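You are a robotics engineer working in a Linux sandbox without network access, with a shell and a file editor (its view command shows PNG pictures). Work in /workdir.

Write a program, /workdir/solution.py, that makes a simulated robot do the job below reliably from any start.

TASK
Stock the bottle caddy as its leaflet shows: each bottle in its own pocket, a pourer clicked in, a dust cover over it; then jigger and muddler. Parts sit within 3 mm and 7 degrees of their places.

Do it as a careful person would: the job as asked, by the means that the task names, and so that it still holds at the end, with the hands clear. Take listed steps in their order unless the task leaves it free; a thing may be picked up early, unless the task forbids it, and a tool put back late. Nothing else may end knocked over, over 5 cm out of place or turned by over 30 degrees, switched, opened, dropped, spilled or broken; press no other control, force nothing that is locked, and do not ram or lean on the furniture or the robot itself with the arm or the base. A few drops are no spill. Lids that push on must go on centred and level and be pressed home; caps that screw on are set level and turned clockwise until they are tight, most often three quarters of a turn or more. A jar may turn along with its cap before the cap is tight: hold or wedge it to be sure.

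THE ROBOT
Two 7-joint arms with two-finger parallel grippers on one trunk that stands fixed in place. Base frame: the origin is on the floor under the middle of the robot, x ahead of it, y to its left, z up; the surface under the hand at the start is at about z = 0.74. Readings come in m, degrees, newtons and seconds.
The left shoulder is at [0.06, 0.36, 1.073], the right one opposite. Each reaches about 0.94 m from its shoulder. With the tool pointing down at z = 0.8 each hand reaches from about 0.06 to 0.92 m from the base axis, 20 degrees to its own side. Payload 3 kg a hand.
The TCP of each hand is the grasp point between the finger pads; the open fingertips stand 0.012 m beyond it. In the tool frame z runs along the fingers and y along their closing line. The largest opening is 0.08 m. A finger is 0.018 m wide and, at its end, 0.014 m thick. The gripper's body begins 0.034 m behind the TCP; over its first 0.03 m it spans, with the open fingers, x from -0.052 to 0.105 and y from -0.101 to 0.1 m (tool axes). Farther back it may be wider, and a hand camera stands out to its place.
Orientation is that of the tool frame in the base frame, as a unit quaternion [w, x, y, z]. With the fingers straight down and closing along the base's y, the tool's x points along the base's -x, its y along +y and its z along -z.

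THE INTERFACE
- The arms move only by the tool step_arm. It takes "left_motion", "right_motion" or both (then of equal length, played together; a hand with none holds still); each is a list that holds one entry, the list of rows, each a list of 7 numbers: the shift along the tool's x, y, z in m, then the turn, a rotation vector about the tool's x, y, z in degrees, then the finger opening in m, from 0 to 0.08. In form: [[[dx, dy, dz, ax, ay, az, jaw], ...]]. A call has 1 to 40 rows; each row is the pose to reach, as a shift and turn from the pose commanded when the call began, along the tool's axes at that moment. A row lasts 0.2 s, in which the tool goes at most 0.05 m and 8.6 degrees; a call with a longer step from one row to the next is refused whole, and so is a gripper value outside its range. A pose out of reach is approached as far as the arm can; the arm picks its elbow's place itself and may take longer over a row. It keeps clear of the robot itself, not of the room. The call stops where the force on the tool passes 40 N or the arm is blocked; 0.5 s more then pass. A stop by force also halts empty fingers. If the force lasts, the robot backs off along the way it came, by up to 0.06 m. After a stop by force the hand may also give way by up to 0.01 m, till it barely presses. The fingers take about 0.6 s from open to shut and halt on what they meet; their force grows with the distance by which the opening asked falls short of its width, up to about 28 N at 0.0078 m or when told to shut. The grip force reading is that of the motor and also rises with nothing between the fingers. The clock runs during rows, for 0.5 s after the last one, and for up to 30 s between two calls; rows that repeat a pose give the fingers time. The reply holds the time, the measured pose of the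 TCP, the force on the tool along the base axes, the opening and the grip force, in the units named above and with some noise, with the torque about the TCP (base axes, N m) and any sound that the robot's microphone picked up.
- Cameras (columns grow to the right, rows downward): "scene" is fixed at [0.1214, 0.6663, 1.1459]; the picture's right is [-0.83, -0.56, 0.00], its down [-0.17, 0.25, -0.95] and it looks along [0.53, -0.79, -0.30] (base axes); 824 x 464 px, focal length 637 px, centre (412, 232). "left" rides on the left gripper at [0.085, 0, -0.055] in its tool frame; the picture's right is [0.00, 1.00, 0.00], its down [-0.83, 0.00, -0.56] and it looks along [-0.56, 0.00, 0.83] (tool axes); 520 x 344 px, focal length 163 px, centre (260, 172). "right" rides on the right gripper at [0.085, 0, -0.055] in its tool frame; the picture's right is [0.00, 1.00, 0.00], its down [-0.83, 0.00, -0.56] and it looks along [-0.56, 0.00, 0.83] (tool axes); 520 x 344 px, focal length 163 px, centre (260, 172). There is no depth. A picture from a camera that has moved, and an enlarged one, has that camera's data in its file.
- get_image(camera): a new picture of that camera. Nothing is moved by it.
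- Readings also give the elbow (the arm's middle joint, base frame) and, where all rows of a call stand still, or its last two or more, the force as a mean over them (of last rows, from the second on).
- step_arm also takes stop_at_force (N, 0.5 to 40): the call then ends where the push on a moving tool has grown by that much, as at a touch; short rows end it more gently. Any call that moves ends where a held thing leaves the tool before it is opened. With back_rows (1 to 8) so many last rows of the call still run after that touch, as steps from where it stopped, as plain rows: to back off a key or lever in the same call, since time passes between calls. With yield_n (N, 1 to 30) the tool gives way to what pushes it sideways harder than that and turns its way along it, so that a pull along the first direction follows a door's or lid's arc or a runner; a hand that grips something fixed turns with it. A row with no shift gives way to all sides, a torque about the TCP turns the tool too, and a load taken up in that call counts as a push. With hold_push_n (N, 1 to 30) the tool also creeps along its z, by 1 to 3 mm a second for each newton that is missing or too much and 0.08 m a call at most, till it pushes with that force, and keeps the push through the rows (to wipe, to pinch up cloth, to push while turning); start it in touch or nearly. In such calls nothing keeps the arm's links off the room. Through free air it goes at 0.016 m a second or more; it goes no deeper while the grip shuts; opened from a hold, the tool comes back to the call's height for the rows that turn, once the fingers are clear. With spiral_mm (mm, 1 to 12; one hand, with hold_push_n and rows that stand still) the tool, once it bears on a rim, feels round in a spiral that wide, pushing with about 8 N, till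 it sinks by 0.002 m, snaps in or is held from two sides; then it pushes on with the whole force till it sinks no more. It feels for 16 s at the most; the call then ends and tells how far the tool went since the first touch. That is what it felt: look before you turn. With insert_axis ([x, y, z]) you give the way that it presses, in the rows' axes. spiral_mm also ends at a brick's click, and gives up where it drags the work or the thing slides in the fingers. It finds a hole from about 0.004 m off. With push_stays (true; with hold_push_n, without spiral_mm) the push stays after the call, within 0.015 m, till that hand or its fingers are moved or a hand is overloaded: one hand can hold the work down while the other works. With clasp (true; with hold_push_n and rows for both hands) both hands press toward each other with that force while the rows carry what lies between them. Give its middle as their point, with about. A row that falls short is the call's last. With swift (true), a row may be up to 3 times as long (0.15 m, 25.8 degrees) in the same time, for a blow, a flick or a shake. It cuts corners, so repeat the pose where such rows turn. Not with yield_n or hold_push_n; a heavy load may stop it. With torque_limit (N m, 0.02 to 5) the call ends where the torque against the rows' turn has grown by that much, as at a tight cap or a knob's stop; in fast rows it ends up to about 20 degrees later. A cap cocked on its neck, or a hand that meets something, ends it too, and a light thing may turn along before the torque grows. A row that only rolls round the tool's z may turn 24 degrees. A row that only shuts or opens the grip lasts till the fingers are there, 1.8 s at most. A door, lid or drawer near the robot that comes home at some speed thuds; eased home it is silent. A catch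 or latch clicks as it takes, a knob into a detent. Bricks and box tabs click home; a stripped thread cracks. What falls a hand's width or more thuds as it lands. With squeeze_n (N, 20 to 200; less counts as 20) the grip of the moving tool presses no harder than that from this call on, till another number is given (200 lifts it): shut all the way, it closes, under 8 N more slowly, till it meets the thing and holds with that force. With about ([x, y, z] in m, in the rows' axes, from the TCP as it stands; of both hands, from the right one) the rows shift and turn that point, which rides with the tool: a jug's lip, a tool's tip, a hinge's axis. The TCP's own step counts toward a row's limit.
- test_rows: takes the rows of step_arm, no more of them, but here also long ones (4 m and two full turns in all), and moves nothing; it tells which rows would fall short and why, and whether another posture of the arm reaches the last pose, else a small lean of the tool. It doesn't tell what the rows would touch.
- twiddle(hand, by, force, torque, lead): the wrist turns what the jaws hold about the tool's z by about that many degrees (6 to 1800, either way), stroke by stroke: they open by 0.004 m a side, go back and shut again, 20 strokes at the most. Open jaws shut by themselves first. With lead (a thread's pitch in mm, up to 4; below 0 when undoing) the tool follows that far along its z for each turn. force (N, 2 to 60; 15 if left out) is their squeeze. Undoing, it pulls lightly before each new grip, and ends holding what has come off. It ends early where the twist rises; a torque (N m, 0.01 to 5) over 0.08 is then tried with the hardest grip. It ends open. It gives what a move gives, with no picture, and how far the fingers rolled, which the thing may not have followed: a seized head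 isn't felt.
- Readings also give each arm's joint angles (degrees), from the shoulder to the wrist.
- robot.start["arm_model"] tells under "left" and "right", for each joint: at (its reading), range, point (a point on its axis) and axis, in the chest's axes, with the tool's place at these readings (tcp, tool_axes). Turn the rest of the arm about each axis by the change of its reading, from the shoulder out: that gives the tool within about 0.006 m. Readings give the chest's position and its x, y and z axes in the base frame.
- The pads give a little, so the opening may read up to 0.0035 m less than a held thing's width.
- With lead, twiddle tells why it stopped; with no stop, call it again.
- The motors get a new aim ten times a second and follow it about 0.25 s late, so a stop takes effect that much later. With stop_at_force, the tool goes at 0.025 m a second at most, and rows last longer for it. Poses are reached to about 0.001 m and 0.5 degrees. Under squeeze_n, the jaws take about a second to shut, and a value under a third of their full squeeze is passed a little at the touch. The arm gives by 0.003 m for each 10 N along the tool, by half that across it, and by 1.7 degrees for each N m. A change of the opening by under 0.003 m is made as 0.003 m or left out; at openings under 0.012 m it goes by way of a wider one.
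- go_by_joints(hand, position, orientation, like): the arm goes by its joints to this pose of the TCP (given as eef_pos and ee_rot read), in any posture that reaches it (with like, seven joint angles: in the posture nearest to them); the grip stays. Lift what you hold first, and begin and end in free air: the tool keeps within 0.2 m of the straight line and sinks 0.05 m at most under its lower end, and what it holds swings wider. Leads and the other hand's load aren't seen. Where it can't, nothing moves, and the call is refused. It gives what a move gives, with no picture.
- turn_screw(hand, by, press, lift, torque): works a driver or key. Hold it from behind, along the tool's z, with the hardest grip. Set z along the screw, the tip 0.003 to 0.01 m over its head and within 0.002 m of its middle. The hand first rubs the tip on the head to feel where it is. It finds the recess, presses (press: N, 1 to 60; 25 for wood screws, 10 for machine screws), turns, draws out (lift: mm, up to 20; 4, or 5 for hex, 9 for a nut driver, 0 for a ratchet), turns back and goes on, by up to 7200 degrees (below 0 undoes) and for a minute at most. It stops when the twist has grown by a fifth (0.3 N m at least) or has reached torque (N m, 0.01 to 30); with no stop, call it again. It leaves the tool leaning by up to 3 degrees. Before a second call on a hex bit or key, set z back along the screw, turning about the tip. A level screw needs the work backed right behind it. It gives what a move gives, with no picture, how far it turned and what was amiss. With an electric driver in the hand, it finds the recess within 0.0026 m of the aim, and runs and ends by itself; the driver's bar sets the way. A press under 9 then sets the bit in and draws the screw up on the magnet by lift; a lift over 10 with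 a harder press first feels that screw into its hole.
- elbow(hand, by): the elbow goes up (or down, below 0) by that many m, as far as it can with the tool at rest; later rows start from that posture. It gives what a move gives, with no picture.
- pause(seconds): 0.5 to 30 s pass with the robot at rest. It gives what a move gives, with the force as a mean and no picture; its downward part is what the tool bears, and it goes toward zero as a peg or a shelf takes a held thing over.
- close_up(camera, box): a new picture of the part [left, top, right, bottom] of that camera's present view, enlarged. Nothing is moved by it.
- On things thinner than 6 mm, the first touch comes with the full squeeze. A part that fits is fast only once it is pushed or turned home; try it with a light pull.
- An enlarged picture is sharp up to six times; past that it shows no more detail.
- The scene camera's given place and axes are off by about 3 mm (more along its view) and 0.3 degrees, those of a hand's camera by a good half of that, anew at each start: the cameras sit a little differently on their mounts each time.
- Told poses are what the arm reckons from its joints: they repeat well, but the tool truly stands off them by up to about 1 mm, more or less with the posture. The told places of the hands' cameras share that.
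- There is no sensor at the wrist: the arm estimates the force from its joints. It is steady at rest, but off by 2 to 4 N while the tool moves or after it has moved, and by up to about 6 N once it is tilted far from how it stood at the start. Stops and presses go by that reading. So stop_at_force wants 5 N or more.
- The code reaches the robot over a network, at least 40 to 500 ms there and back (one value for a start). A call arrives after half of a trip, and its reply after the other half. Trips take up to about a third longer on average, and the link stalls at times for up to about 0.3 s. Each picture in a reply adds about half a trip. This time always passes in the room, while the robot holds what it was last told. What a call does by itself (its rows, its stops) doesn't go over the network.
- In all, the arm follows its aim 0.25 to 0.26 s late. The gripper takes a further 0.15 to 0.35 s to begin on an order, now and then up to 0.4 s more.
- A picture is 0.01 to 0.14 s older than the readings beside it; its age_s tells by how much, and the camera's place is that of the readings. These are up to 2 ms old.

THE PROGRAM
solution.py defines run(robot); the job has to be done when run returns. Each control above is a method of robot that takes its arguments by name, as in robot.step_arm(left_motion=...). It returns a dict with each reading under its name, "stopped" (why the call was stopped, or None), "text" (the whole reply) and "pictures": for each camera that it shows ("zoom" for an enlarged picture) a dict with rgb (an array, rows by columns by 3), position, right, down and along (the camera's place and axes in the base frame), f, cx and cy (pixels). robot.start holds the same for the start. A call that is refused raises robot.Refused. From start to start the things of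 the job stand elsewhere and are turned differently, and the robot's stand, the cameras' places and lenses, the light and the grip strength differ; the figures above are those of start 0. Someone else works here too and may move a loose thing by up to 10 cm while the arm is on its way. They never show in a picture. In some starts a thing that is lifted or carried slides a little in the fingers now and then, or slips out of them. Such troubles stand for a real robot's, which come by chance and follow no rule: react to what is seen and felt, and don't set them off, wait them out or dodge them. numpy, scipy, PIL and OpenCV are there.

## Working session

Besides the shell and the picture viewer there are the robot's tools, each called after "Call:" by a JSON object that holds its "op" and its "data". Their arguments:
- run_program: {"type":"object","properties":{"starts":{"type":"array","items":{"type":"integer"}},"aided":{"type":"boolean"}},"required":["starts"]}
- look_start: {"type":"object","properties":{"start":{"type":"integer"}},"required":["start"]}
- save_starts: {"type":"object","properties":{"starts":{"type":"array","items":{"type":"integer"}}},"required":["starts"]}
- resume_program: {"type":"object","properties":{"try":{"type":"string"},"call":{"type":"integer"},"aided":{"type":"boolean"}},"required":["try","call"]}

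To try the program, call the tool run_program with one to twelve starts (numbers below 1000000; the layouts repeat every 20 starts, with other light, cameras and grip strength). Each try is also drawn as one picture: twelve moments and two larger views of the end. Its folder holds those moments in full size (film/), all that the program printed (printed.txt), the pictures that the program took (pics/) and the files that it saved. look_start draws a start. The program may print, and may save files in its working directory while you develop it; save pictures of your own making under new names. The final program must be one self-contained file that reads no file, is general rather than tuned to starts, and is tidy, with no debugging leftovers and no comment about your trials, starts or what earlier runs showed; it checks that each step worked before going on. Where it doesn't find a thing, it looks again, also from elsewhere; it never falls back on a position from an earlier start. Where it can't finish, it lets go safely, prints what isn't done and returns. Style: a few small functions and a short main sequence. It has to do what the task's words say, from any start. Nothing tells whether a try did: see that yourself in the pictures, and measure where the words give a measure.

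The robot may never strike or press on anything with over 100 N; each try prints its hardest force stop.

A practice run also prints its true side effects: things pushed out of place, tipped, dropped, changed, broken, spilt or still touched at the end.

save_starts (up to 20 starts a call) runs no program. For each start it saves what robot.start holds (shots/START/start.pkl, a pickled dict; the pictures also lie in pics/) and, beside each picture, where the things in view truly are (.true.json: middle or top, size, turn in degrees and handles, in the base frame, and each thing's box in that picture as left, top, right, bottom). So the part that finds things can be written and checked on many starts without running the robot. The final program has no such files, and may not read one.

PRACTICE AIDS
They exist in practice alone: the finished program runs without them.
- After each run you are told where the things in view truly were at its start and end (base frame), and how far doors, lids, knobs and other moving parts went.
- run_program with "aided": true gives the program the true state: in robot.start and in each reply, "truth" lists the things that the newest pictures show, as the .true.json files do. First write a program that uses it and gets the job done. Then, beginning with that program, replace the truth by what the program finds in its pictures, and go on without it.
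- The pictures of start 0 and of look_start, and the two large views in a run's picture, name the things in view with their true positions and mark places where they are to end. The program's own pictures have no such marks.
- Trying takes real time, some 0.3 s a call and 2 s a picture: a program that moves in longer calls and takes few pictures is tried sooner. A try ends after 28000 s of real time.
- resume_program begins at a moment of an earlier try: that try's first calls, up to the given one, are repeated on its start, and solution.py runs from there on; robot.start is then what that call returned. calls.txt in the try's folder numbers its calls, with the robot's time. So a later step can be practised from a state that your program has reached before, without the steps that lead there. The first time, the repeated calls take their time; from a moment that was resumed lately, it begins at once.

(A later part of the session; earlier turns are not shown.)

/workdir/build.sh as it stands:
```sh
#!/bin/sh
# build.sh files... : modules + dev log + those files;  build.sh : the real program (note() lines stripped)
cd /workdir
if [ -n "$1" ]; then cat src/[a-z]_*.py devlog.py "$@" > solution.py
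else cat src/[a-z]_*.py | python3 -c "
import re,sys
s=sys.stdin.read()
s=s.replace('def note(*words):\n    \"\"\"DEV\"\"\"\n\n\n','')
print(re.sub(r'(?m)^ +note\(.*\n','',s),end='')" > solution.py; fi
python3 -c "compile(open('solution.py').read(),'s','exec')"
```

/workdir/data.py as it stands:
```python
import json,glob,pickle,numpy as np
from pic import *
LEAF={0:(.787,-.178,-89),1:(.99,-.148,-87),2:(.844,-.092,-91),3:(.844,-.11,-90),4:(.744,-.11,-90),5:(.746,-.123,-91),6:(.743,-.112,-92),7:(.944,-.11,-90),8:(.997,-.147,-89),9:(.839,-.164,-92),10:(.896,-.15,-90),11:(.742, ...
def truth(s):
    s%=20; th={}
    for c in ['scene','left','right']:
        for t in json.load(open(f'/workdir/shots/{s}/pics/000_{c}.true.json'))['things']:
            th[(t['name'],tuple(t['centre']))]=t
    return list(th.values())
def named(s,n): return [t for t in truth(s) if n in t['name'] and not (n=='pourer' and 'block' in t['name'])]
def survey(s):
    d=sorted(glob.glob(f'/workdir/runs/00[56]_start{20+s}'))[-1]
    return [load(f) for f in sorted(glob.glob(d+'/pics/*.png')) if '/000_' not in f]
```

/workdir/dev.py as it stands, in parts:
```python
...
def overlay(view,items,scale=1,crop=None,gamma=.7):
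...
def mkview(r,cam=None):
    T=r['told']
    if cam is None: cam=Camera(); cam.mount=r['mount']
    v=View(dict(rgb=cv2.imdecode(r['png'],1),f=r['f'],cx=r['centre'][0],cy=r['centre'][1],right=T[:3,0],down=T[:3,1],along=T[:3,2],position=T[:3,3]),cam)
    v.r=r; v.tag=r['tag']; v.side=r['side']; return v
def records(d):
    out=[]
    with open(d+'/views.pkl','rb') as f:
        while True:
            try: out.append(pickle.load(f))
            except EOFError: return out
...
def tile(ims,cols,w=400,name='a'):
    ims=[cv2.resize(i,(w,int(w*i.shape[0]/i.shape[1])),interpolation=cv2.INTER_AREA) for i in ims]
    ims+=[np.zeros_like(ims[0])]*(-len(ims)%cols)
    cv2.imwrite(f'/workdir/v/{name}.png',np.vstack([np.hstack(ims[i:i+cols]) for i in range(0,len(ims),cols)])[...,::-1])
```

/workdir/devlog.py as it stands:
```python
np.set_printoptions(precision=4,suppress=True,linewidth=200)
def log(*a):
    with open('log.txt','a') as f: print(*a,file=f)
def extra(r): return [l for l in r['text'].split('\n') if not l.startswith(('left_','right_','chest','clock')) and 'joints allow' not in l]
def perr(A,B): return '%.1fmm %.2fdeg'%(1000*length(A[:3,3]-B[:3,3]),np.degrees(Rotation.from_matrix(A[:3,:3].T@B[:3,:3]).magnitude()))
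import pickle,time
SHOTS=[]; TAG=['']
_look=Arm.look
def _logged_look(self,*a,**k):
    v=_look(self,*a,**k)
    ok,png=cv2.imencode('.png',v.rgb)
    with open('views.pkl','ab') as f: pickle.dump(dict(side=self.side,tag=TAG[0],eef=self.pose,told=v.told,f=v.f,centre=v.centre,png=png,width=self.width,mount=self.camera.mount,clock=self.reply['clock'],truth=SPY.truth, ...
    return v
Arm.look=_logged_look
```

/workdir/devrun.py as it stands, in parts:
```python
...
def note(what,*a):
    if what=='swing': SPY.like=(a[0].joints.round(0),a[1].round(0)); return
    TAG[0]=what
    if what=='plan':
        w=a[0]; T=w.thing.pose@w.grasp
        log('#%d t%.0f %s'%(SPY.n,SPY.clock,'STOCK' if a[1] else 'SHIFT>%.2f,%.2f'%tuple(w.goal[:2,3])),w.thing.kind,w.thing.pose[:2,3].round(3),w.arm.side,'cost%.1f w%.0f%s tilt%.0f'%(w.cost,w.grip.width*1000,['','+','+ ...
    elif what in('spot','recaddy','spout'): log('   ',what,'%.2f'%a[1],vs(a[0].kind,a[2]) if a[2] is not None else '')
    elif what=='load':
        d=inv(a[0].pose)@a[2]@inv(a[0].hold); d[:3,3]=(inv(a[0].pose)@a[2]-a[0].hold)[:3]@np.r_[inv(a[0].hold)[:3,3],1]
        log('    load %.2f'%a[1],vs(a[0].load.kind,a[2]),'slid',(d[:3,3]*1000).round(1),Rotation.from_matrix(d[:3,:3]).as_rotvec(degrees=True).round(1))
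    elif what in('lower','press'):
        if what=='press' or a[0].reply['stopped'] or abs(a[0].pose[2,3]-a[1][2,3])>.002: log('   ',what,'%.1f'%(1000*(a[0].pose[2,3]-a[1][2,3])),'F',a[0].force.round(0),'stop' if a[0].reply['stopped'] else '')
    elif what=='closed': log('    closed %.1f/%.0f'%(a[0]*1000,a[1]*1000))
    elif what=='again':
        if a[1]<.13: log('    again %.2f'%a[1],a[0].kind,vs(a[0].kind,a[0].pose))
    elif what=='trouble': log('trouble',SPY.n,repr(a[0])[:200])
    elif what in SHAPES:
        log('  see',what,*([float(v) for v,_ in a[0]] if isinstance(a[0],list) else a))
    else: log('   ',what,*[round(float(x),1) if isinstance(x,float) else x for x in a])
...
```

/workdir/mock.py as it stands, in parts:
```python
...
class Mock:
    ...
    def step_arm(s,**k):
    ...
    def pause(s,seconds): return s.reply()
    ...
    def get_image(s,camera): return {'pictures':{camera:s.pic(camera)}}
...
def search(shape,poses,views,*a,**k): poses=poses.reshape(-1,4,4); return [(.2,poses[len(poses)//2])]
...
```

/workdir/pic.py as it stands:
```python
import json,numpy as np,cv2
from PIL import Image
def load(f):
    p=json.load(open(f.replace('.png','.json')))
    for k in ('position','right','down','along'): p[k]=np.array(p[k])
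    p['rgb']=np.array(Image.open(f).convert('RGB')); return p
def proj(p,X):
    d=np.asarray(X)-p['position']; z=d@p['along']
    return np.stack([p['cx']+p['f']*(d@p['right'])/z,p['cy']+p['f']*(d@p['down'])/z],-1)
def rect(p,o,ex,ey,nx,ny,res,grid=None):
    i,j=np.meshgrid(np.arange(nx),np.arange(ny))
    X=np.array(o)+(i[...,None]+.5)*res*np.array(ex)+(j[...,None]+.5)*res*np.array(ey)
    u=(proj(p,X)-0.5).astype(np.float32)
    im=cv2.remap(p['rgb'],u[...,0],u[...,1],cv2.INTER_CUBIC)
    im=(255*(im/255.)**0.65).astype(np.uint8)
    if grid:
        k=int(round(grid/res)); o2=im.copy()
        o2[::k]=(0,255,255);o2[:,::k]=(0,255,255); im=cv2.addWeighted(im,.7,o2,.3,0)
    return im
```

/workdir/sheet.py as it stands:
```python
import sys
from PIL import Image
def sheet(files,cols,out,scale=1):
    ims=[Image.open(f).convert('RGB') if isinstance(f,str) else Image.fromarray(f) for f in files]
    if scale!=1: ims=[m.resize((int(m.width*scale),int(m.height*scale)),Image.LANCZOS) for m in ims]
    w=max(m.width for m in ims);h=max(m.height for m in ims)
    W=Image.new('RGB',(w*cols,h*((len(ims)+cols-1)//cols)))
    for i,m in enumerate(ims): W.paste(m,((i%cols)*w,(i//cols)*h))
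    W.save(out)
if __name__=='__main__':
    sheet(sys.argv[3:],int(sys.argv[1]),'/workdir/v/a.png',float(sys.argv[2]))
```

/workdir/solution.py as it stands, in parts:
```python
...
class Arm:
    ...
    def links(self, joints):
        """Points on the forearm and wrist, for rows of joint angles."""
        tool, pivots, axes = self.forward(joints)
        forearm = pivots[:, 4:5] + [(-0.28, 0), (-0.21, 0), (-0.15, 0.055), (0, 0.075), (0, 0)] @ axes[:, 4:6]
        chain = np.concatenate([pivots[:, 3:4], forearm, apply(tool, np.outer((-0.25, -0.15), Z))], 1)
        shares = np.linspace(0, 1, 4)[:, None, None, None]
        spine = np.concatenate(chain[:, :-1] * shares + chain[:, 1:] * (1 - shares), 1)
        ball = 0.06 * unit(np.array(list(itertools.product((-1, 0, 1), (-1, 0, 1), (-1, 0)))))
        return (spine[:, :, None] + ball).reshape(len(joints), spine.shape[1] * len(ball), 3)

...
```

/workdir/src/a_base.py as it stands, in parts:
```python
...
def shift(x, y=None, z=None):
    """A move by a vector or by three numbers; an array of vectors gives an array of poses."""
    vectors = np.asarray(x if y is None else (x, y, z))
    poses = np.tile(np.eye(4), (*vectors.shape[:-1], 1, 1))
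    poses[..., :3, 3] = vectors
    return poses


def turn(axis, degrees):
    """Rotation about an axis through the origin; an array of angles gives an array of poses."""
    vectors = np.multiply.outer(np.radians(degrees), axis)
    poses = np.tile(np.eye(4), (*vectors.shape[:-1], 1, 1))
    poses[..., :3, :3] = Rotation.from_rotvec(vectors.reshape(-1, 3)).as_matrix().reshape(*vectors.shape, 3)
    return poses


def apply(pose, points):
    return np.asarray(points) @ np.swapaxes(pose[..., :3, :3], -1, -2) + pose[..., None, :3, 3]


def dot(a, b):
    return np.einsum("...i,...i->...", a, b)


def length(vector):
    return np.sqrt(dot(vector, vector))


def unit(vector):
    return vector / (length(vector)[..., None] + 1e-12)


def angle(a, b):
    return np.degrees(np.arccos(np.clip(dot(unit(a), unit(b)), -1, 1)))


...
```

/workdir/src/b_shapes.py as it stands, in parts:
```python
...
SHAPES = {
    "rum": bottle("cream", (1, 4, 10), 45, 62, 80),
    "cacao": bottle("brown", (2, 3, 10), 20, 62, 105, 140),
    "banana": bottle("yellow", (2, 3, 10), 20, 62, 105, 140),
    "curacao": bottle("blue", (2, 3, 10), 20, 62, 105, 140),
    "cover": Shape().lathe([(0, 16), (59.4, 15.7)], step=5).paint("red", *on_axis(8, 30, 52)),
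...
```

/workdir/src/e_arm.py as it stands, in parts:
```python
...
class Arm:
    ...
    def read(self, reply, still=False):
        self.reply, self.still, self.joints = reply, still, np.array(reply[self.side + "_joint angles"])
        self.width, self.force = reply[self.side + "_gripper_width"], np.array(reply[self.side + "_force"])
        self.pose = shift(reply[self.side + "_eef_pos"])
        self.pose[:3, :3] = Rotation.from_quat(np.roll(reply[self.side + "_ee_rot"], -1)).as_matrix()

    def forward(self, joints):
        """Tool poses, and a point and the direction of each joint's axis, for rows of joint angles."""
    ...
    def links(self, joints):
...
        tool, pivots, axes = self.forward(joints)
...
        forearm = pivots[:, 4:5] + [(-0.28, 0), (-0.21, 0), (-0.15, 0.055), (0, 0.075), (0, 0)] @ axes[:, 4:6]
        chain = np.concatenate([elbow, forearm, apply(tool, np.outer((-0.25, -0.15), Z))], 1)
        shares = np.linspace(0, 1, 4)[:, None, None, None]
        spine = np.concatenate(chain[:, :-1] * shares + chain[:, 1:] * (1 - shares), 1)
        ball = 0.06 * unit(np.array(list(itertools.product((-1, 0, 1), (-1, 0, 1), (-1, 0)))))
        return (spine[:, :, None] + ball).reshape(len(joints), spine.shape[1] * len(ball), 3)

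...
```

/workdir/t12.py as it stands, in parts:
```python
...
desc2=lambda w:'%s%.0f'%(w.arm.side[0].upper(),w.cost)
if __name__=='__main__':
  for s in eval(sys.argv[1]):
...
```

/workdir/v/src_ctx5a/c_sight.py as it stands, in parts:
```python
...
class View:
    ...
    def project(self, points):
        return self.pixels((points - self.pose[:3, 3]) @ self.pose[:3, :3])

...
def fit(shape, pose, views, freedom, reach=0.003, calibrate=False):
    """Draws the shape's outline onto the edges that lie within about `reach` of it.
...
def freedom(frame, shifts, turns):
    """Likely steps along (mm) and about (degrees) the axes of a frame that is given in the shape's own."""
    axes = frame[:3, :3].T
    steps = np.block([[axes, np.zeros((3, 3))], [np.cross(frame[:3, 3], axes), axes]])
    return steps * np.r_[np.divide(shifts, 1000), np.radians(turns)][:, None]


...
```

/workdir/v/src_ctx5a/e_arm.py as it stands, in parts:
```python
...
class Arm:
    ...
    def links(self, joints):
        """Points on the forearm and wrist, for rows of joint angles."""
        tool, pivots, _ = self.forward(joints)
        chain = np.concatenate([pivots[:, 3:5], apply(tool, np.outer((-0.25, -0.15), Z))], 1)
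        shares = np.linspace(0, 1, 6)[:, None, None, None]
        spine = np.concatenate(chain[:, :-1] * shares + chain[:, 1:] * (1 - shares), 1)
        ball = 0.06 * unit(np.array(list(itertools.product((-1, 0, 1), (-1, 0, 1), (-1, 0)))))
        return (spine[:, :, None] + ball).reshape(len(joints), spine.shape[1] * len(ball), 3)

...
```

```bash
cd /workdir && python3 - <<'E'
p='src/e_arm.py'; s=open(p).read()
s=s.replace('''        """Points on the forearm and wrist, for rows of joint angles."""
        tool, pivots, axes = self.forward(joints)
''','''        """Points on the elbow, forearm and wrist, for rows of joint angles."""
        tool, pivots, axes = self.forward(joints)
        elbow = pivots[:, 3:4] + [[0.058], [-0.058], [0]] * axes[:, 3:4]
''')
s=s.replace("np.concatenate([pivots[:, 3:4], forearm,","np.concatenate([elbow, forearm,")
open(p,'w').write(s)
E
cat > t27.py <<'E'
from dev import *
import copy
def loadviews(run):
    for d in sorted(glob.glob(f'runs/{run:03d}_start*')):
        R=records(d)
        for i,r in enumerate(R):
            if r['load'] and i+1<len(R) and R[i+1]['tag']=='load' and R[i+1]['n']==r['n']+1: yield d.split('start')[-1],r
def load_shape(r):
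    sh=copy.copy(SHAPES[r['load'][0]]); sh.edges,sh.limbs=r['load'][2:]; return sh
if __name__=='__main__':
    ims=[]
    for s,r in loadviews(23):
        if r['load'][0]!='pourer': continue
        P=r['eef']@r['load'][1]; tilt=angle(r['eef'][:3,2],-Z)
        c=apply(P,[(0,0,.037)])[0]; t=min([t for t in r['truth'] if t['name']=='pourer'] or [dict(centre=c*0)],key=lambda t:length(c-t['centre']))
        print(s,r['n'],'tilt%.0f'%tilt,'cam z%+.2f'%r['eef'][2,0],'nominal-true',(inv(r['eef'])[:3,:3]@(c-t['centre'])*1000).round(1),t.get('tilt'))
        if tilt<50 and len(ims)<8:
            v=mkview(r); im=overlay(v,[(load_shape(r),P)],1); cv2.putText(im,f"{s} {r['n']}",(5,20),0,.7,(255,255,255),2); ims.append(im)
    tile(ims,4,400)
E
python3 t27.py
```

```text
120 230 tilt45 cam z-0.71 nominal-true [-0.2  0.3 -0.5] 0
120 322 tilt60 cam z-0.86 nominal-true [-0.3 -0.2 -0.2] 2
120 515 tilt60 cam z-0.86 nominal-true [-0.9 -0.6 -0.3] 1
120 670 tilt75 cam z-0.97 nominal-true [-1.  -0.2  0.6] 3
123 194 tilt60 cam z-0.87 nominal-true [-0.8 -0.1  0.4] 1
123 272 tilt75 cam z+0.96 nominal-true [-1.   0.3 -0.5] 1
123 530 tilt45 cam z-0.71 nominal-true [ 0.  -0.3  0.1] 1
123 705 tilt75 cam z+0.97 nominal-true [-2.7  0.2 -0.3] 1
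125 215 tilt75 cam z+0.96 nominal-true [-0.1 -0.8 -6. ] 2
125 318 tilt45 cam z-0.71 nominal-true [-1.9 -0.3 -1.2] 1
125 418 tilt45 cam z-0.71 nominal-true [-0.9 -0.4  0.1] 1
125 532 tilt45 cam z-0.71 nominal-true [ 0.5 -0.3  0.4] 1
125 628 tilt60 cam z-0.87 nominal-true [ 0.3  0.1 -0.3] 2
127 233 tilt45 cam z-0.71 nominal-true [-1.2  0.3  0.3] 2
127 361 tilt60 cam z+0.86 nominal-true [-2.6  0.4  0.9] 0
127 368 tilt60 cam z+0.87 nominal-true [-2.2  1.   0.7] 0
127 376 tilt59 cam z+0.86 nominal-true [-2.   0.3  0.7] 1
127 457 tilt75 cam z+0.97 nominal-true [-2.4 -0.5 -0.4] 1
127 577 tilt45 cam z-0.70 nominal-true [-0.9 -0.1  1. ] 1
127 745 tilt45 cam z-0.71 nominal-true [-1.3  0.1 -0.1] 2
128 222 tilt45 cam z-0.71 nominal-true [-0.6 -0.   0.2] 2
128 410 tilt60 cam z-0.87 nominal-true [-1.   0.1  1.1] 2
128 531 tilt45 cam z-0.71 nominal-true [ 0.9 -0.2  0.2] 1
128 694 tilt60 cam z-0.87 nominal-true [-0.9 -0.2 -0. ] 1
139 217 tilt75 cam z+0.97 nominal-true [-0.8  0.2  0.6] 0
139 322 tilt75 cam z+0.97 nominal-true [-1.2 -0.2 -0.3] 0
139 427 tilt75 cam z+0.97 nominal-true [-0.6 -0.2  0.7] 0
139 527 tilt60 cam z-0.87 nominal-true [-0.5  0.4  0.5] 1
```

View /workdir/v/a.png

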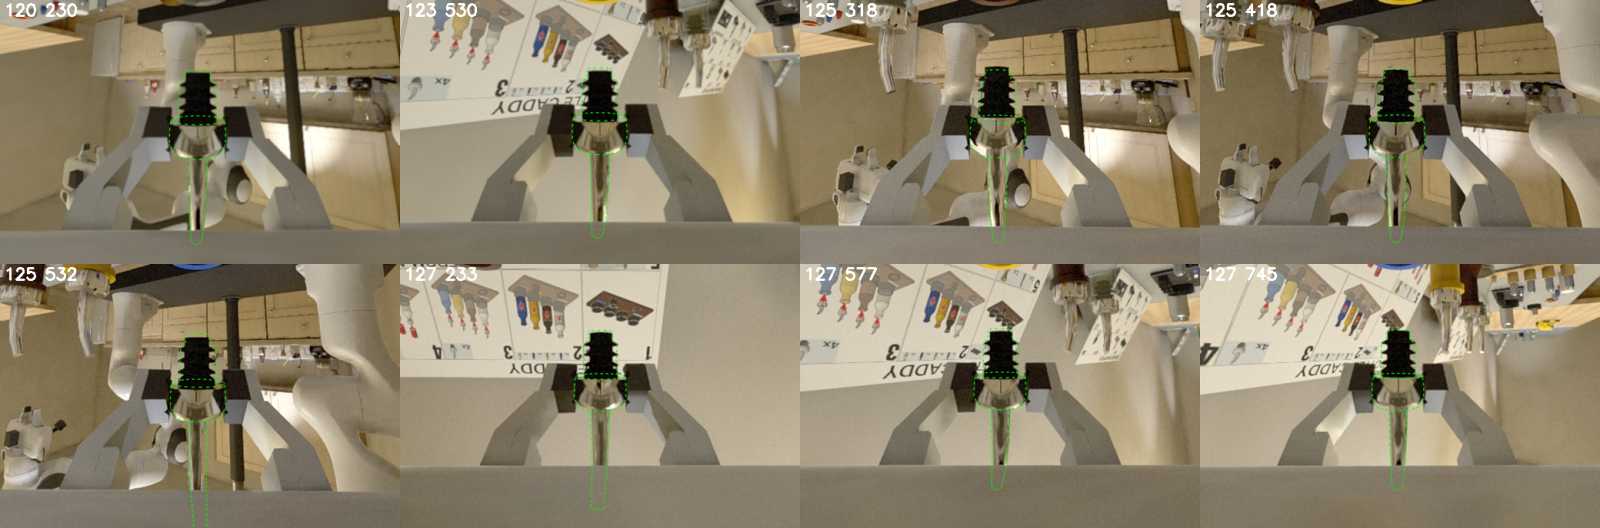

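```bash
cd /workdir && cat > t28.py <<'E'
from t27 import *
ims=[]
for s,r in loadviews(23):
    if (s,r['n']) in [('127',233),('127',361),('127',368),('139',527),('125',215),('125',532)]:
        P=r['eef']@r['load'][1]; v=mkview(r); im=overlay(v,[(load_shape(r),P)],3,crop=520,gamma=.5); cv2.putText(im,f"{s} {r['n']}",(5,20),0,.7,(255,255,255),2); ims.append(im)
        if s=='127' and r['n']>300: print(r['eef'],[ (t['name'],t['centre']) for t in r['truth'] if t['name']!='x'][:9])
tile(ims,3,520)
E
python3 t28.py; grep -n -A16 "^#347\|^#34[0-9]" runs/023_start127/log.txt | cut -c1-150 | head -30
```

```text
[[ 0.      1.      0.      0.7814]
 [ 0.5019  0.      0.8649 -0.0595]
 [ 0.8649  0.     -0.5019  0.9833]
 [ 0.      0.      0.      1.    ]] [('bottle caddy', [0.745, -0.096, 0.765]), ('white rum bottle', [0.779, 0.017, 0.836]), ('dust cover', [0.622, -0.034, 0.77]), ('cacao liqueur bottle', [0.78, -0.056, 0.836]), ('dust cover', [0.615, -0.468, 0.77]), ('banana liqueur bottle', [0.784, -0.13, 0.836]), ('dust cover', [0.519, -0.345, 0.77]), ('blue curacao bottle', [0.787, -0.206, 0.836]), ('dust cover', [0.513, -0.276, 0.77])]
[[-0.0007  1.      0.0012  0.7795]
 [ 0.4997 -0.0007  0.8662 -0.0591]
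 [ 0.8662  0.0012 -0.4997  0.9572]
 [ 0.      0.      0.      1.    ]] [('bottle caddy', [0.745, -0.096, 0.765]), ('white rum bottle', [0.779, 0.017, 0.836]), ('dust cover', [0.622, -0.034, 0.77]), ('cacao liqueur bottle', [0.78, -0.056, 0.836]), ('dust cover', [0.615, -0.468, 0.77]), ('banana liqueur bottle', [0.784, -0.13, 0.836]), ('dust cover', [0.519, -0.345, 0.77]), ('blue curacao bottle', [0.787, -0.206, 0.836]), ('dust cover', [0.513, -0.276, 0.77])]
78:#343 t665 STOCK pourer [0.625 0.224] right cost2.9 w25 tilt30
79-    spot 0.34 e[-0.3 2.2 0.4] tilt90.1/90 yaw71/161
80-    closed 23.8/25
81-    load 0.26 e[0.9 -0.9 -2.2] tilt0.1/0 yaw90/87 slid [ 0.2  0.5 -0.6] [0. 0. 0.]
82-    recaddy 0.11 e[-0.9 1.1 -0.0] tilt0.0/0
83-    lower 5.7 F [-0. -0. 13.] 
84-    load 0.28 e[1.0 -0.7 -1.9] tilt0.1/0 yaw90/87 slid [ 0.2  0.  -0.3] [-0. -0.  0.]
85-    recaddy 0.13 e[-0.7 0.9 -0.0] tilt0.0/0
86-    lower 6.3 F [ 0. -2.  1.] stop
87-    load 0.28 e[0.2 -0.5 -2.0] tilt0.8/1 yaw90/86 slid [ 0. -0. -0.] [-0. -0.  0.]
88-    recaddy 0.13 e[-0.7 0.8 -0.0] tilt0.0/0
89-    lower 6.2 F [ 3. -1.  0.] stop
90-trouble 382 Trouble('the pourer does not go into its place')
91-    spot 0.34 e[0.1 2.0 0.6] tilt89.9/90 yaw-109/161
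92-  see caddy 0.18 [ 0.744 -0.097]
93-  see leaflet 0.22 [ 0.847 -0.111]
94-  see other leaflet 0.45 [0.85  0.604]
```

View /workdir/v/a.png

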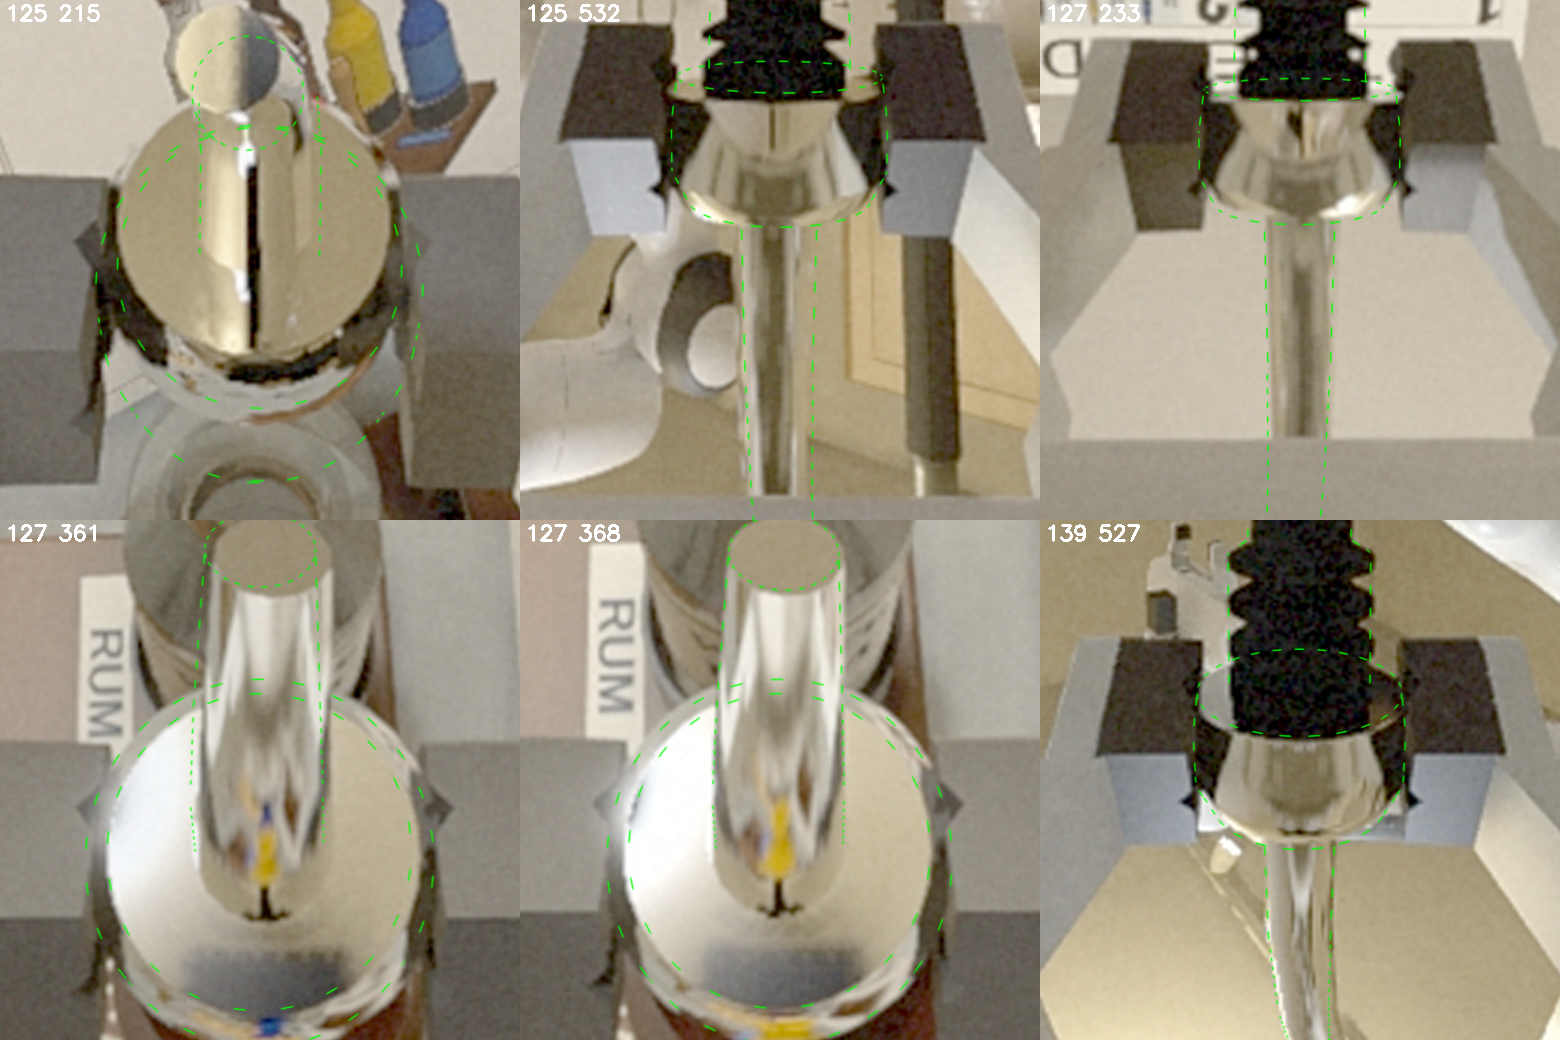

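```bash
cd /workdir && sed -n 358,372p runs/023_start127/calls.txt; cat > solution.py <<'E'
import numpy as np
from scipy.spatial.transform import Rotation
def show(r): print(r['right_eef_pos'],r['right_force'],r['right_gripper_width'],r['stopped'],[l for l in r['text'].split('\n') if not l.startswith(('left_','right_','chest'))])
def run(robot):
    r=robot.start; show(r)
    R=Rotation.from_quat(np.roll(r['right_ee_rot'],-1)).as_matrix()
    down=(-R[2]).tolist()
    r=robot.step_arm(right_motion=[[[0,0,0,0,0,0,0]]*2],hold_push_n=8,spiral_mm=4,insert_axis=down); show(r)
    r=robot.pause(seconds=1); show(r)
    robot.get_image(camera='right')
    r=robot.step_arm(right_motion=[[[0,0,0,0,0,0,.039]]*3]); show(r)
    r=robot.step_arm(right_motion=[[[*(-np.array(down)*.01*k),0,0,0,.039] for k in range(1,5)]]); show(r)
E
```

```text
358 703.1 s go_by_joints
359 707.9 s step_arm
360 709.2 s pause
361 709.4 s close_up
362 710.3 s close_up
363 711.5 s step_arm
364 714.7 s step_arm
365 716.3 s step_arm
366 717.7 s step_arm
367 719.0 s pause
368 719.3 s close_up
369 720.2 s close_up
370 721.3 s step_arm
371 723.5 s step_arm
372 725.0 s step_arm
```

Call:
{"op": "resume_program", "data": {"try": "runs/023_start127", "call": 365}}

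```text
start 127: the program ran to its end; ended at 740 s after 5 calls; force stops 0; side effects: none; picture: runs/025_start127/film.png
truly, at the start (base frame, m): bottle caddy middle [0.745, -0.096, 0.765], turned -87.0 degrees; white rum bottle middle [0.771, 0.13, 0.82], turned 67.0 degrees; dust cover middle [0.622, -0.034, 0.77], turned 75.0 degrees; cacao liqueur bottle middle [0.587, -0.101, 0.82], turned -65.0 degrees; dust cover middle [0.615, -0.468, 0.77], turned -98.0 degrees; banana liqueur bottle middle [0.585, 0.071, 0.82], turned 58.0 degrees; dust cover middle [0.519, -0.345, 0.77], turned 27.0 degrees; blue curacao bottle middle [0.871, 0.237, 0.82], turned -4.0 degrees; dust cover middle [0.513, -0.276, 0.77], turned -33.0 degrees; brass jigger middle [0.602, -0.266, 0.777], turned 142.0 degrees; beech muddler middle [0.759, -0.372, 0.817], turned -88.0 degrees; pourer middle [0.823, -0.485, 0.753], turned -61.0 degrees; pourer middle [0.872, -0.37, 0.752], turned -148.0 degrees; pourer middle [0.529, -0.463, 0.752], turned -71.0 degrees; pourer middle [0.765, -0.479, 0.753], turned 123.0 degrees; pourer drying block middle [0.699, -0.374, 0.76], turned -88.0 degrees
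truly, at the end (base frame, m): bottle caddy middle [0.745, -0.096, 0.765], turned -87.0 degrees; white rum bottle middle [0.779, 0.017, 0.836], turned 9.0 degrees; dust cover middle [0.622, -0.034, 0.77], turned 75.0 degrees; cacao liqueur bottle middle [0.781, -0.057, 0.836], turned 70.0 degrees; dust cover middle [0.615, -0.468, 0.77], turned -98.0 degrees; banana liqueur bottle middle [0.784, -0.131, 0.836], turned -132.0 degrees; dust cover middle [0.519, -0.345, 0.77], turned 27.0 degrees; blue curacao bottle middle [0.787, -0.206, 0.836], turned 59.0 degrees; dust cover middle [0.513, -0.276, 0.77], turned -33.0 degrees; brass jigger middle [0.602, -0.266, 0.777], turned 142.0 degrees; beech muddler middle [0.759, -0.372, 0.817], turned -88.0 degrees; pourer middle [0.823, -0.485, 0.753], turned -61.0 degrees; pourer middle [0.781, -0.057, 0.932], turned 87.0 degrees; pourer middle [0.779, 0.017, 0.931], turned -87.0 degrees; pourer middle [0.765, -0.479, 0.753], turned 123.0 degrees; caddy leaflet middle [0.944, -0.11, 0.873], turned -90.0 degrees
[0.7803, -0.0587, 0.9375] [-0.4, -0.2, 13.1] 0.0238 None ['clock: 716.3', "right joints allow a turn about the tool's z of: [50.0, -320.0]"]
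[0.7781, -0.0605, 0.938] [1.4, -0.9, 8.2] 0.0238 None ['clock: 733.3', "right joints allow a turn about the tool's z of: [50.0, -310.0]", 'the right tool went since the first touch: [-0.0021, -0.0019, 0.0009]']
[0.7781, -0.0605, 0.938] [1.2, -0.8, 8.5] 0.0238 None ['clock: 735.1']
[0.7782, -0.0606, 0.9376] [3.3, -1.5, 0.2] 0.0389 None ['clock: 738.1', "right joints allow a turn about the tool's z of: [50.0, -310.0]"]
[0.7783, -0.0617, 0.9744] [2.7, -1.3, -0.8] 0.0389 None ['clock: 739.7', "right joints allow a turn about the tool's z of: [50.0, -320.0]"]
```

```bash
cd /workdir && ./build.sh devrun.py; cat > errs.py <<'E'
import glob,re,sys,collections,numpy as np
T=collections.defaultdict(list)
for d in sorted(sum([glob.glob(f'runs/{int(n):03d}_start*') for n in sys.argv[1:]],[])):
    kind=None;rows=[]
    for l in open(d+'/log.txt'):
        w=l.split()
        if not w: continue
        if l[0]=='#': kind=w[3]; kind='bottle' if kind in('rum','cacao','banana','curacao') else kind; stage='pick'
        e=re.search(r'e\[(.*?)\]',l)
        if w[0]=='closed': stage='held'
        if e and w[0] in('load','recaddy','spot','spout') and float(w[1])>.09:
            v=[float(x) for x in e.group(1).split()]
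            T[(w[0]+('' if w[0]!='spot' else '-'+stage),kind if w[0]!='recaddy' else d[-3:])].append(v)
            y=re.search(r'yaw(-?\d+)/(-?\d+)',l)
            if w[0]=='spout': T['yaw',''].append([(int(y.group(1))-int(y.group(2))+180)%360-180,0,0])
for k in sorted(T):
    a=np.array(T[k]); print(k,len(a),'mean',a.mean(0).round(1),'sd',a.std(0).round(1),'max',np.hypot(a[:,0],a[:,1]).max().round(1))
print(sorted(int(v[0]) for v in T['yaw','']))
E
python3 errs.py 23; grep -h "see caddy" runs/023_start*/log.txt | head -20
```

```text
('load', 'bottle') 25 mean [0.4 0.5 0.5] sd [0.9 0.6 0.7] max 2.5
('load', 'cover') 25 mean [-0.2  0.2  0.3] sd [0.5 0.6 0.4] max 1.8
('load', 'jigger') 6 mean [-0.6  0.   1. ] sd [0.3 0.7 0.4] max 1.6
('load', 'muddler') 6 mean [ 1.1 -0.   0.2] sd [0.7 0.3 0.5] max 1.7
('load', 'pourer') 28 mean [ 0.7  0.9 -0.2] sd [2.1 1.5 2.2] max 6.2
('recaddy', '120') 14 mean [0.1 0.3 0. ] sd [0.6 0.5 0. ] max 1.4
('recaddy', '123') 15 mean [ 0.3 -0.1  0. ] sd [0.4 0.3 0. ] max 1.1
('recaddy', '125') 15 mean [-0.5  0.5  0. ] sd [0.5 0.7 0. ] max 2.0
('recaddy', '127') 18 mean [-0.5  1.1  0. ] sd [0.5 0.3 0. ] max 2.5
('recaddy', '128') 14 mean [ 0.4 -0.2  0. ] sd [0.5 0.6 0. ] max 1.9
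('recaddy', '139') 14 mean [ 0.4 -0.2  0. ] sd [0.6 0.2 0. ] max 1.1
('spot-held', 'bottle') 26 mean [0.3 0.3 0.5] sd [0.6 0.6 0.4] max 1.6
('spot-held', 'cover') 26 mean [-0.1 -0.2  0.3] sd [0.5 0.6 0.4] max 1.6
('spot-held', 'jigger') 6 mean [0.8 0.1 0.6] sd [0.7 0.8 0.4] max 2.1
('spot-held', 'muddler') 8 mean [0.1 0.2 0.3] sd [0.5 0.5 0.5] max 1.3
('spot-held', 'pourer') 16 mean [ 0.4  0.8 -0.2] sd [1.2 0.9 0.7] max 3.7
('spot-pick', 'bottle') 26 mean [0.4 0.2 0. ] sd [1.  0.6 0. ] max 2.3
('spot-pick', 'cover') 26 mean [ 0.4  0.2 -0.3] sd [0.5 0.5 0. ] max 1.6
('spot-pick', 'jigger') 6 mean [ 0.7 -0.2  0.3] sd [0.4 0.5 0. ] max 1.5
('spot-pick', 'muddler') 8 mean [1.  0.1 0.1] sd [0.5 0.5 0.5] max 1.7
('spot-pick', 'pourer') 54 mean [ 0.   0.2 -0.1] sd [0.6 1.  0.8] max 2.2
('spout', 'pourer') 86 mean [0.1 0.1 0.2] sd [0.4 0.6 0.5] max 3.3
('yaw', '') 86 mean [0.6 0.  0. ] sd [2.3 0.  0. ] max 8.0
[-5, -4, -3, -3, -3, -3, -2, -2, -2, -2, -2, -1, -1, -1, -1, -1, -1, -1, -1, -1, -1, -1, -1, -1, -1, -1, 0, 0, 0, 0, 0, 0, 0, 0, 0, 0, 0, 0, 0, 0, 0, 0, 0, 0, 0, 0, 0, 1, 1, 1, 1, 1, 1, 1, 1, 1, 1, 1, 1, 1, 1, 1, 1, 1, 1, 2, 2, 2, 2, 2, 2, 2, 2, 2, 3, 3, 4, 4, 4, 4, 5, 5, 5, 6, 7, 8]
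  see caddy 0.22 [ 0.593 -0.16 ]
  see caddy 0.21 [ 0.592 -0.161]
  see caddy 0.22 [ 0.654 -0.104]
  see caddy 0.21 [ 0.655 -0.108]
  see caddy 0.23 [ 0.53  -0.126]
  see caddy 0.23 [ 0.532 -0.132]
  see caddy 0.16 [ 0.742 -0.098]
  see caddy 0.18 [ 0.744 -0.097]
  see caddy 0.13 [ 0.802 -0.166]
  see caddy 0.23 [ 0.542 -0.078]
  see caddy 0.22 [ 0.54  -0.077]
```

```bash
cd /workdir && cat > t29.py <<'E'
from dev import *
def spoutviews(*runs):
    for d in sorted(sum([glob.glob(f'runs/{run:03d}_start*') for run in runs],[])):
        R=records(d)
        for i in range(len(R)-1):
            a,b=R[i:i+2]
            if a['load'] or b['load'] or a['side']!=b['side'] or not(.99<a['eef'][2,3]<1.09 and .99<b['eef'][2,3]<1.09) or a['tag']!=b['tag'] or a['f']<500 or b['f']<500: continue
            if i+2<len(R) and R[i+2]['tag']==b['tag'] and b['tag']!='spout': continue
            axis=a['told'][:3,3]
            ts=[t for t in b['truth'] if t['name']=='pourer' and t['centre'][2]>.92]
            if not ts: continue
            va,vb=mkview(a),mkview(b)
            off=lambda t:length(va.project(np.array([t['centre']]))[0][0]-np.array(va.size)/2)+length(vb.project(np.array([t['centre']]))[0][0]-np.array(vb.size)/2)
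            t=min(ts,key=off)
            if off(t)<120 and length(a['eef']-b['eef']).max()>.1: yield d[-3:],b['n'],[va,vb],t
if __name__=='__main__':
    out=[]
    for s,n,V,t in spoutviews(23):
        P=shift(*t['centre'][:2],.894)@turn(Z,t['yaw'])
        pose=fit(SHAPES['spout'],P,V,freedom(np.eye(4),(1,1,2),(0,0,15)),.002)
        yaw=lambda p:(np.degrees(np.arctan2(p[1,0],p[0,0]))-t['yaw']+180)%360-180
        singles=[yaw(fit(SHAPES['spout'],pose,[v],freedom(np.eye(4),(1,1,1),(0,0,15)),.002)) for v in V]
        eyes=[apply(inv(P),[v.pose[:3,3]])[0]-(0,0,.065) for v in V]
        out.append((s,n,[v.r for v in V],t))
        if abs(yaw(pose))>2.5 or max(map(abs,singles))>4: print(s,n,'tilt',t.get('tilt'),'z',t['centre'][2],'joint %.1f'%yaw(pose),'single',np.round(singles,1),'az/el',[(round(np.degrees(np.arctan2(e[1],e[0]))),round(90-angle(e,Z))) for e in eyes])
    print(len(out)); pickle.dump(out,open('v/spouts.pkl','wb'))
E
python3 t29.py
```

```text
1
```

```bash
cd /workdir && python3 - <<'E'
from dev import *
R=records('runs/023_start139')
for r in R:
    if 215<r['n']<275: print(r['n'],r['side'],r['tag'],r['eef'][:3,3].round(3),round(r['f']),bool(r['load']),[t['centre'] for t in r['truth'] if t['name']=='pourer' and t['centre'][2]>.9])
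E
```

```text
217 right lower [0.574 0.036 0.984] 420 True [[0.577, 0.034, 0.994]]
218 right load [0.574 0.036 0.984] 294 True [[0.577, 0.034, 0.994]]
229 left lower [0.577 0.034 1.008] 511 False [[0.577, 0.034, 0.932]]
232 left lower [0.578 0.034 1.008] 693 False [[0.577, 0.034, 0.932]]
249 right lower [0.577 0.034 1.008] 508 False [[0.577, 0.034, 0.932]]
252 right lower [0.577 0.034 1.008] 685 False [[0.577, 0.034, 0.932]]
269 right lower [0.577 0.033 1.009] 685 False [[0.577, 0.034, 0.931]]
273 right lower [0.576 0.033 1.009] 685 False [[0.577, 0.034, 0.931]]
```

```bash
cd /workdir && python3 - <<'E'
s=open('t29.py').read()
s=s.replace(" or a['tag']!=b['tag'] or a['f']<500 or b['f']<500: continue"," or b['n']-a['n']>9 or a['f']<400 or b['f']<400 or length(a['eef'][:3,3]-b['eef'][:3,3])>.13: continue")
s=s.replace("            if i+2<len(R) and R[i+2]['tag']==b['tag'] and b['tag']!='spout': continue\n","            if any(t['name']=='dust cover' and t['centre'][2]>.9 for t in b['truth']): continue\n")
s=s.replace("length(a['eef']-b['eef']).max()>.1","abs(a['eef']-b['eef']).max()>.1")
open('t29.py','w').write(s)
E
python3 t29.py
```

```text
123 542 tilt 0 z 0.932 joint -3.2 single [-2.  -4.2] az/el [(-157, 28), (-67, 50)]
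123 603 tilt 0 z 0.931 joint 2.9 single [0.8 2. ] az/el [(6, 51), (96, 51)]
123 643 tilt 0 z 0.931 joint 2.8 single [0.2 1.2] az/el [(9, 51), (98, 51)]
123 761 tilt 0 z 0.931 joint 2.6 single [-0.7  1.2] az/el [(1, 51), (92, 52)]
125 372 tilt 0 z 0.931 joint 4.9 single [5.1 4.8] az/el [(-16, 30), (73, 52)]
125 431 tilt 0 z 0.932 joint -1.4 single [-0.7 -4.5] az/el [(-160, 29), (110, 29)]
125 680 tilt 0 z 0.931 joint -2.8 single [0.8 3.4] az/el [(-7, 29), (83, 52)]
127 590 tilt 0 z 0.932 joint -3.6 single [-3.4 -3.8] az/el [(-155, 30), (-65, 52)]
127 758 tilt 0 z 0.932 joint -2.5 single [-1.3 -4.1] az/el [(-171, 30), (-81, 52)]
128 347 tilt 0 z 0.931 joint -2.6 single [-3.3 -1.3] az/el [(-118, 29), (-28, 30)]
128 546 tilt 0 z 0.932 joint 3.4 single [3.  6.2] az/el [(-174, 29), (95, 30)]
139 338 tilt 0 z 0.932 joint 0.2 single [10.7 -0.7] az/el [(91, 28), (2, 50)]
139 444 tilt 0 z 0.932 joint 2.6 single [4.1 1.4] az/el [(94, 28), (5, 50)]
86
```

```bash
cd /workdir && cat > t30.py <<'E'
from dev import *
S=pickle.load(open('v/spouts.pkl','rb')); ims=[]
for s,n,rs,t in S:
    if (s,n) in [('125',372),('127',590),('128',546),('123',603)]:
        V=[mkview(r) for r in rs]; P=shift(*t['centre'][:2],.894)@turn(Z,t['yaw'])
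        for v in V:
            pose=fit(SHAPES['spout'],P,[v],freedom(np.eye(4),(1,1,1),(0,0,0)),.002)
            top=copy.copy(SHAPES['spout']); top.edges=top.edges[top.edges[:,2]>.03]; top.limbs=top.limbs[top.limbs[:,2]>.03]
            ims.append(overlay(v,[(top,pose)],2,crop=400,gamma=.6))
tile(ims,4,400)
E
python3 t30.py
```

```text
(no output)
```

View /workdir/v/a.png

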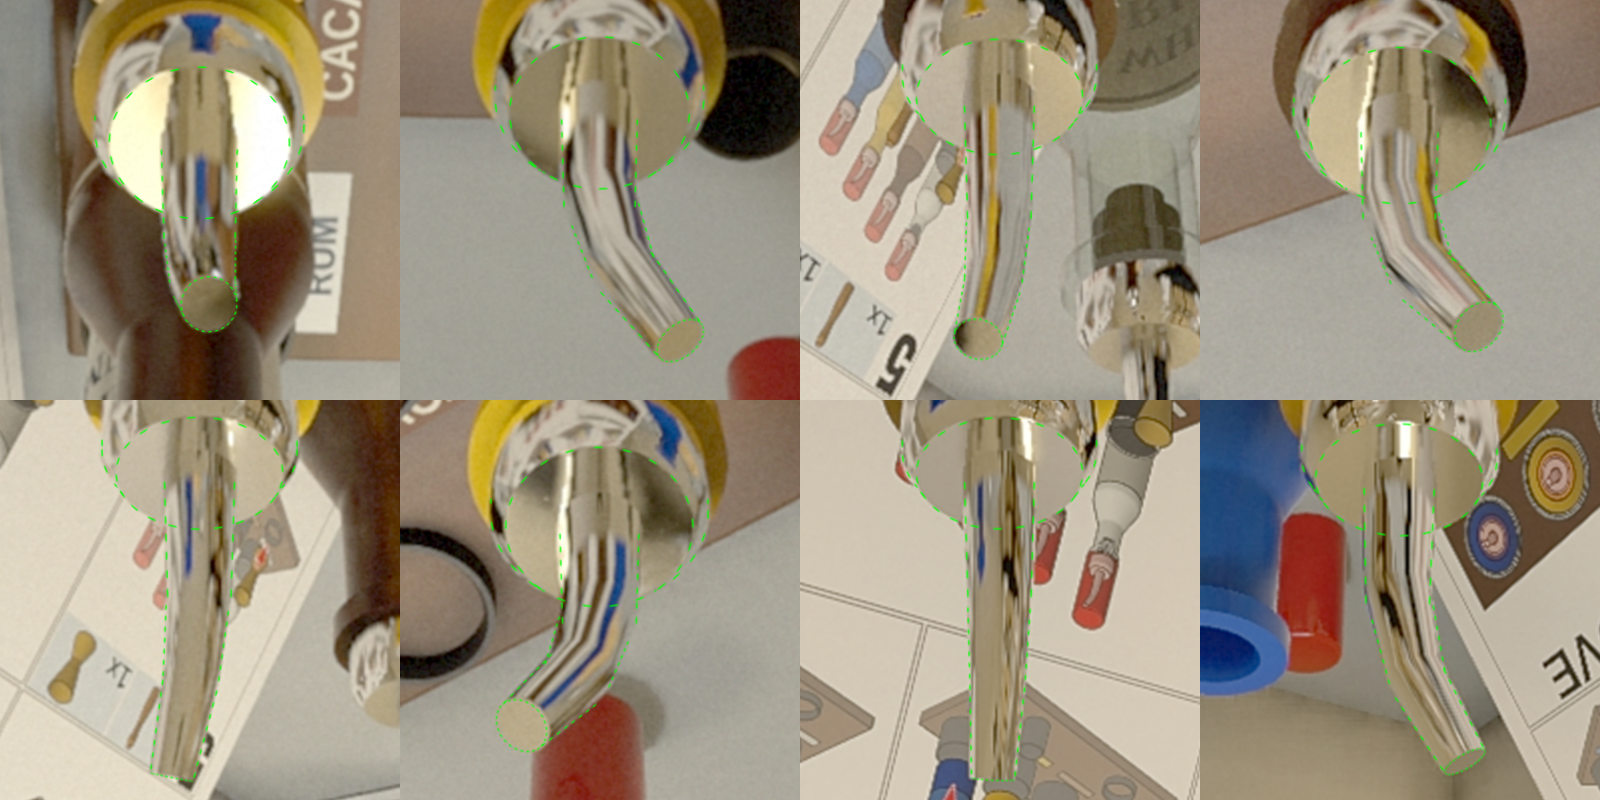

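```bash
cd /workdir && cat > t31.py <<'E'
from dev import *
S=pickle.load(open('v/spouts.pkl','rb')); rng=np.random.default_rng(0)
def part(z):
    top=copy.copy(SHAPES['spout']); top.edges=top.edges[top.edges[:,2]>z]; top.limbs=top.limbs[top.limbs[:,2]>z]; return top
full,top=SHAPES['spout'],part(.034)
res=collections.defaultdict(list)
F=lambda s,t,y=15:freedom(shift(.045*Z),(s,s,s),(t,t,y))
for s,n,rs,t in S:
    V=[mkview(r) for r in rs]; P=shift(*t['centre'][:2]+rng.uniform(-.0007,.0007,2),.894)@turn(Z,t['yaw']+rng.uniform(-8,8))
    yaw=lambda p:(np.degrees(np.arctan2(p[1,0],p[0,0]))-t['yaw']+180)%360-180
    p1=fit(full,P,V,freedom(np.eye(4),(1,1,2),(0,0,15)),.002); res['now'].append(yaw(p1))
    res['twice'].append(yaw(fit(full,p1,V,F(1,0),.001)))
    for nm,sh in(('full',full),('top',top)):
        for tl in(0,.5,1.5):
            res[nm,'joint',tl].append(yaw(fit(sh,p1,V,F(1,tl),.0007)))
            ps=[fit(sh,p1,[v],F(.5,tl),.0007) for v in V]
            eyes=[apply(inv(p1),[v.pose[:3,3]])[0]-(0,0,.065) for v in V]
            w=np.array([1-unit(e)[1]**2 for e in eyes])**2
            res[nm,'sep',tl].append(np.dot(w,[yaw(p) for p in ps])/w.sum())
            res[nm,'mean',tl].append(np.mean([yaw(p) for p in ps]))
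for k,a in res.items(): a=np.array(a); print(k,'mean %.2f sd %.2f'%(a.mean(),a.std()),np.sort(abs(a))[-5:].round(1))
E
python3 t31.py
```

```text
now mean 0.10 sd 1.69 [3.1 3.1 3.4 3.9 5.1]
twice mean 0.13 sd 1.76 [3.6 3.6 4.1 4.3 5. ]
('full', 'joint', 0) mean 0.13 sd 1.84 [3.6 4.3 4.3 5.  5.4]
('full', 'sep', 0) mean -0.02 sd 1.40 [3.1 3.3 3.5 4.2 4.7]
('full', 'mean', 0) mean 0.07 sd 1.81 [3.6 4.2 4.8 4.8 6.3]
('full', 'joint', 0.5) mean 0.36 sd 1.85 [3.7 3.8 4.  4.2 5.2]
('full', 'sep', 0.5) mean 0.05 sd 1.36 [3.  3.1 3.3 3.4 3.7]
('full', 'mean', 0.5) mean 0.05 sd 1.68 [3.3 3.4 3.7 4.4 4.9]
('full', 'joint', 1.5) mean 0.59 sd 2.31 [4.8 4.8 5.2 5.2 5.3]
('full', 'sep', 1.5) mean 0.21 sd 1.63 [3.1 3.4 4.7 5.7 5.7]
('full', 'mean', 1.5) mean 0.02 sd 1.62 [3.3 3.5 3.5 4.4 4.5]
('top', 'joint', 0) mean 0.37 sd 1.55 [3.2 3.4 3.4 4.5 4.8]
('top', 'sep', 0) mean 0.11 sd 1.17 [2.9 2.9 3.1 3.4 3.5]
('top', 'mean', 0) mean 0.12 sd 1.29 [2.5 3.1 3.2 3.5 3.6]
('top', 'joint', 0.5) mean 0.36 sd 1.63 [3.1 3.2 3.3 3.3 6.2]
('top', 'sep', 0.5) mean 0.06 sd 1.31 [3.1 3.3 3.4 3.4 3.5]
('top', 'mean', 0.5) mean 0.03 sd 1.34 [2.5 2.9 3.1 3.4 3.5]
('top', 'joint', 1.5) mean 0.28 sd 2.24 [4.4 4.9 5.  5.4 9.4]
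('top', 'sep', 1.5) mean 0.05 sd 1.60 [3.3 3.5 3.6 5.2 5.5]
('top', 'mean', 1.5) mean -0.04 sd 1.41 [2.8 3.  3.3 4.  4.5]
```

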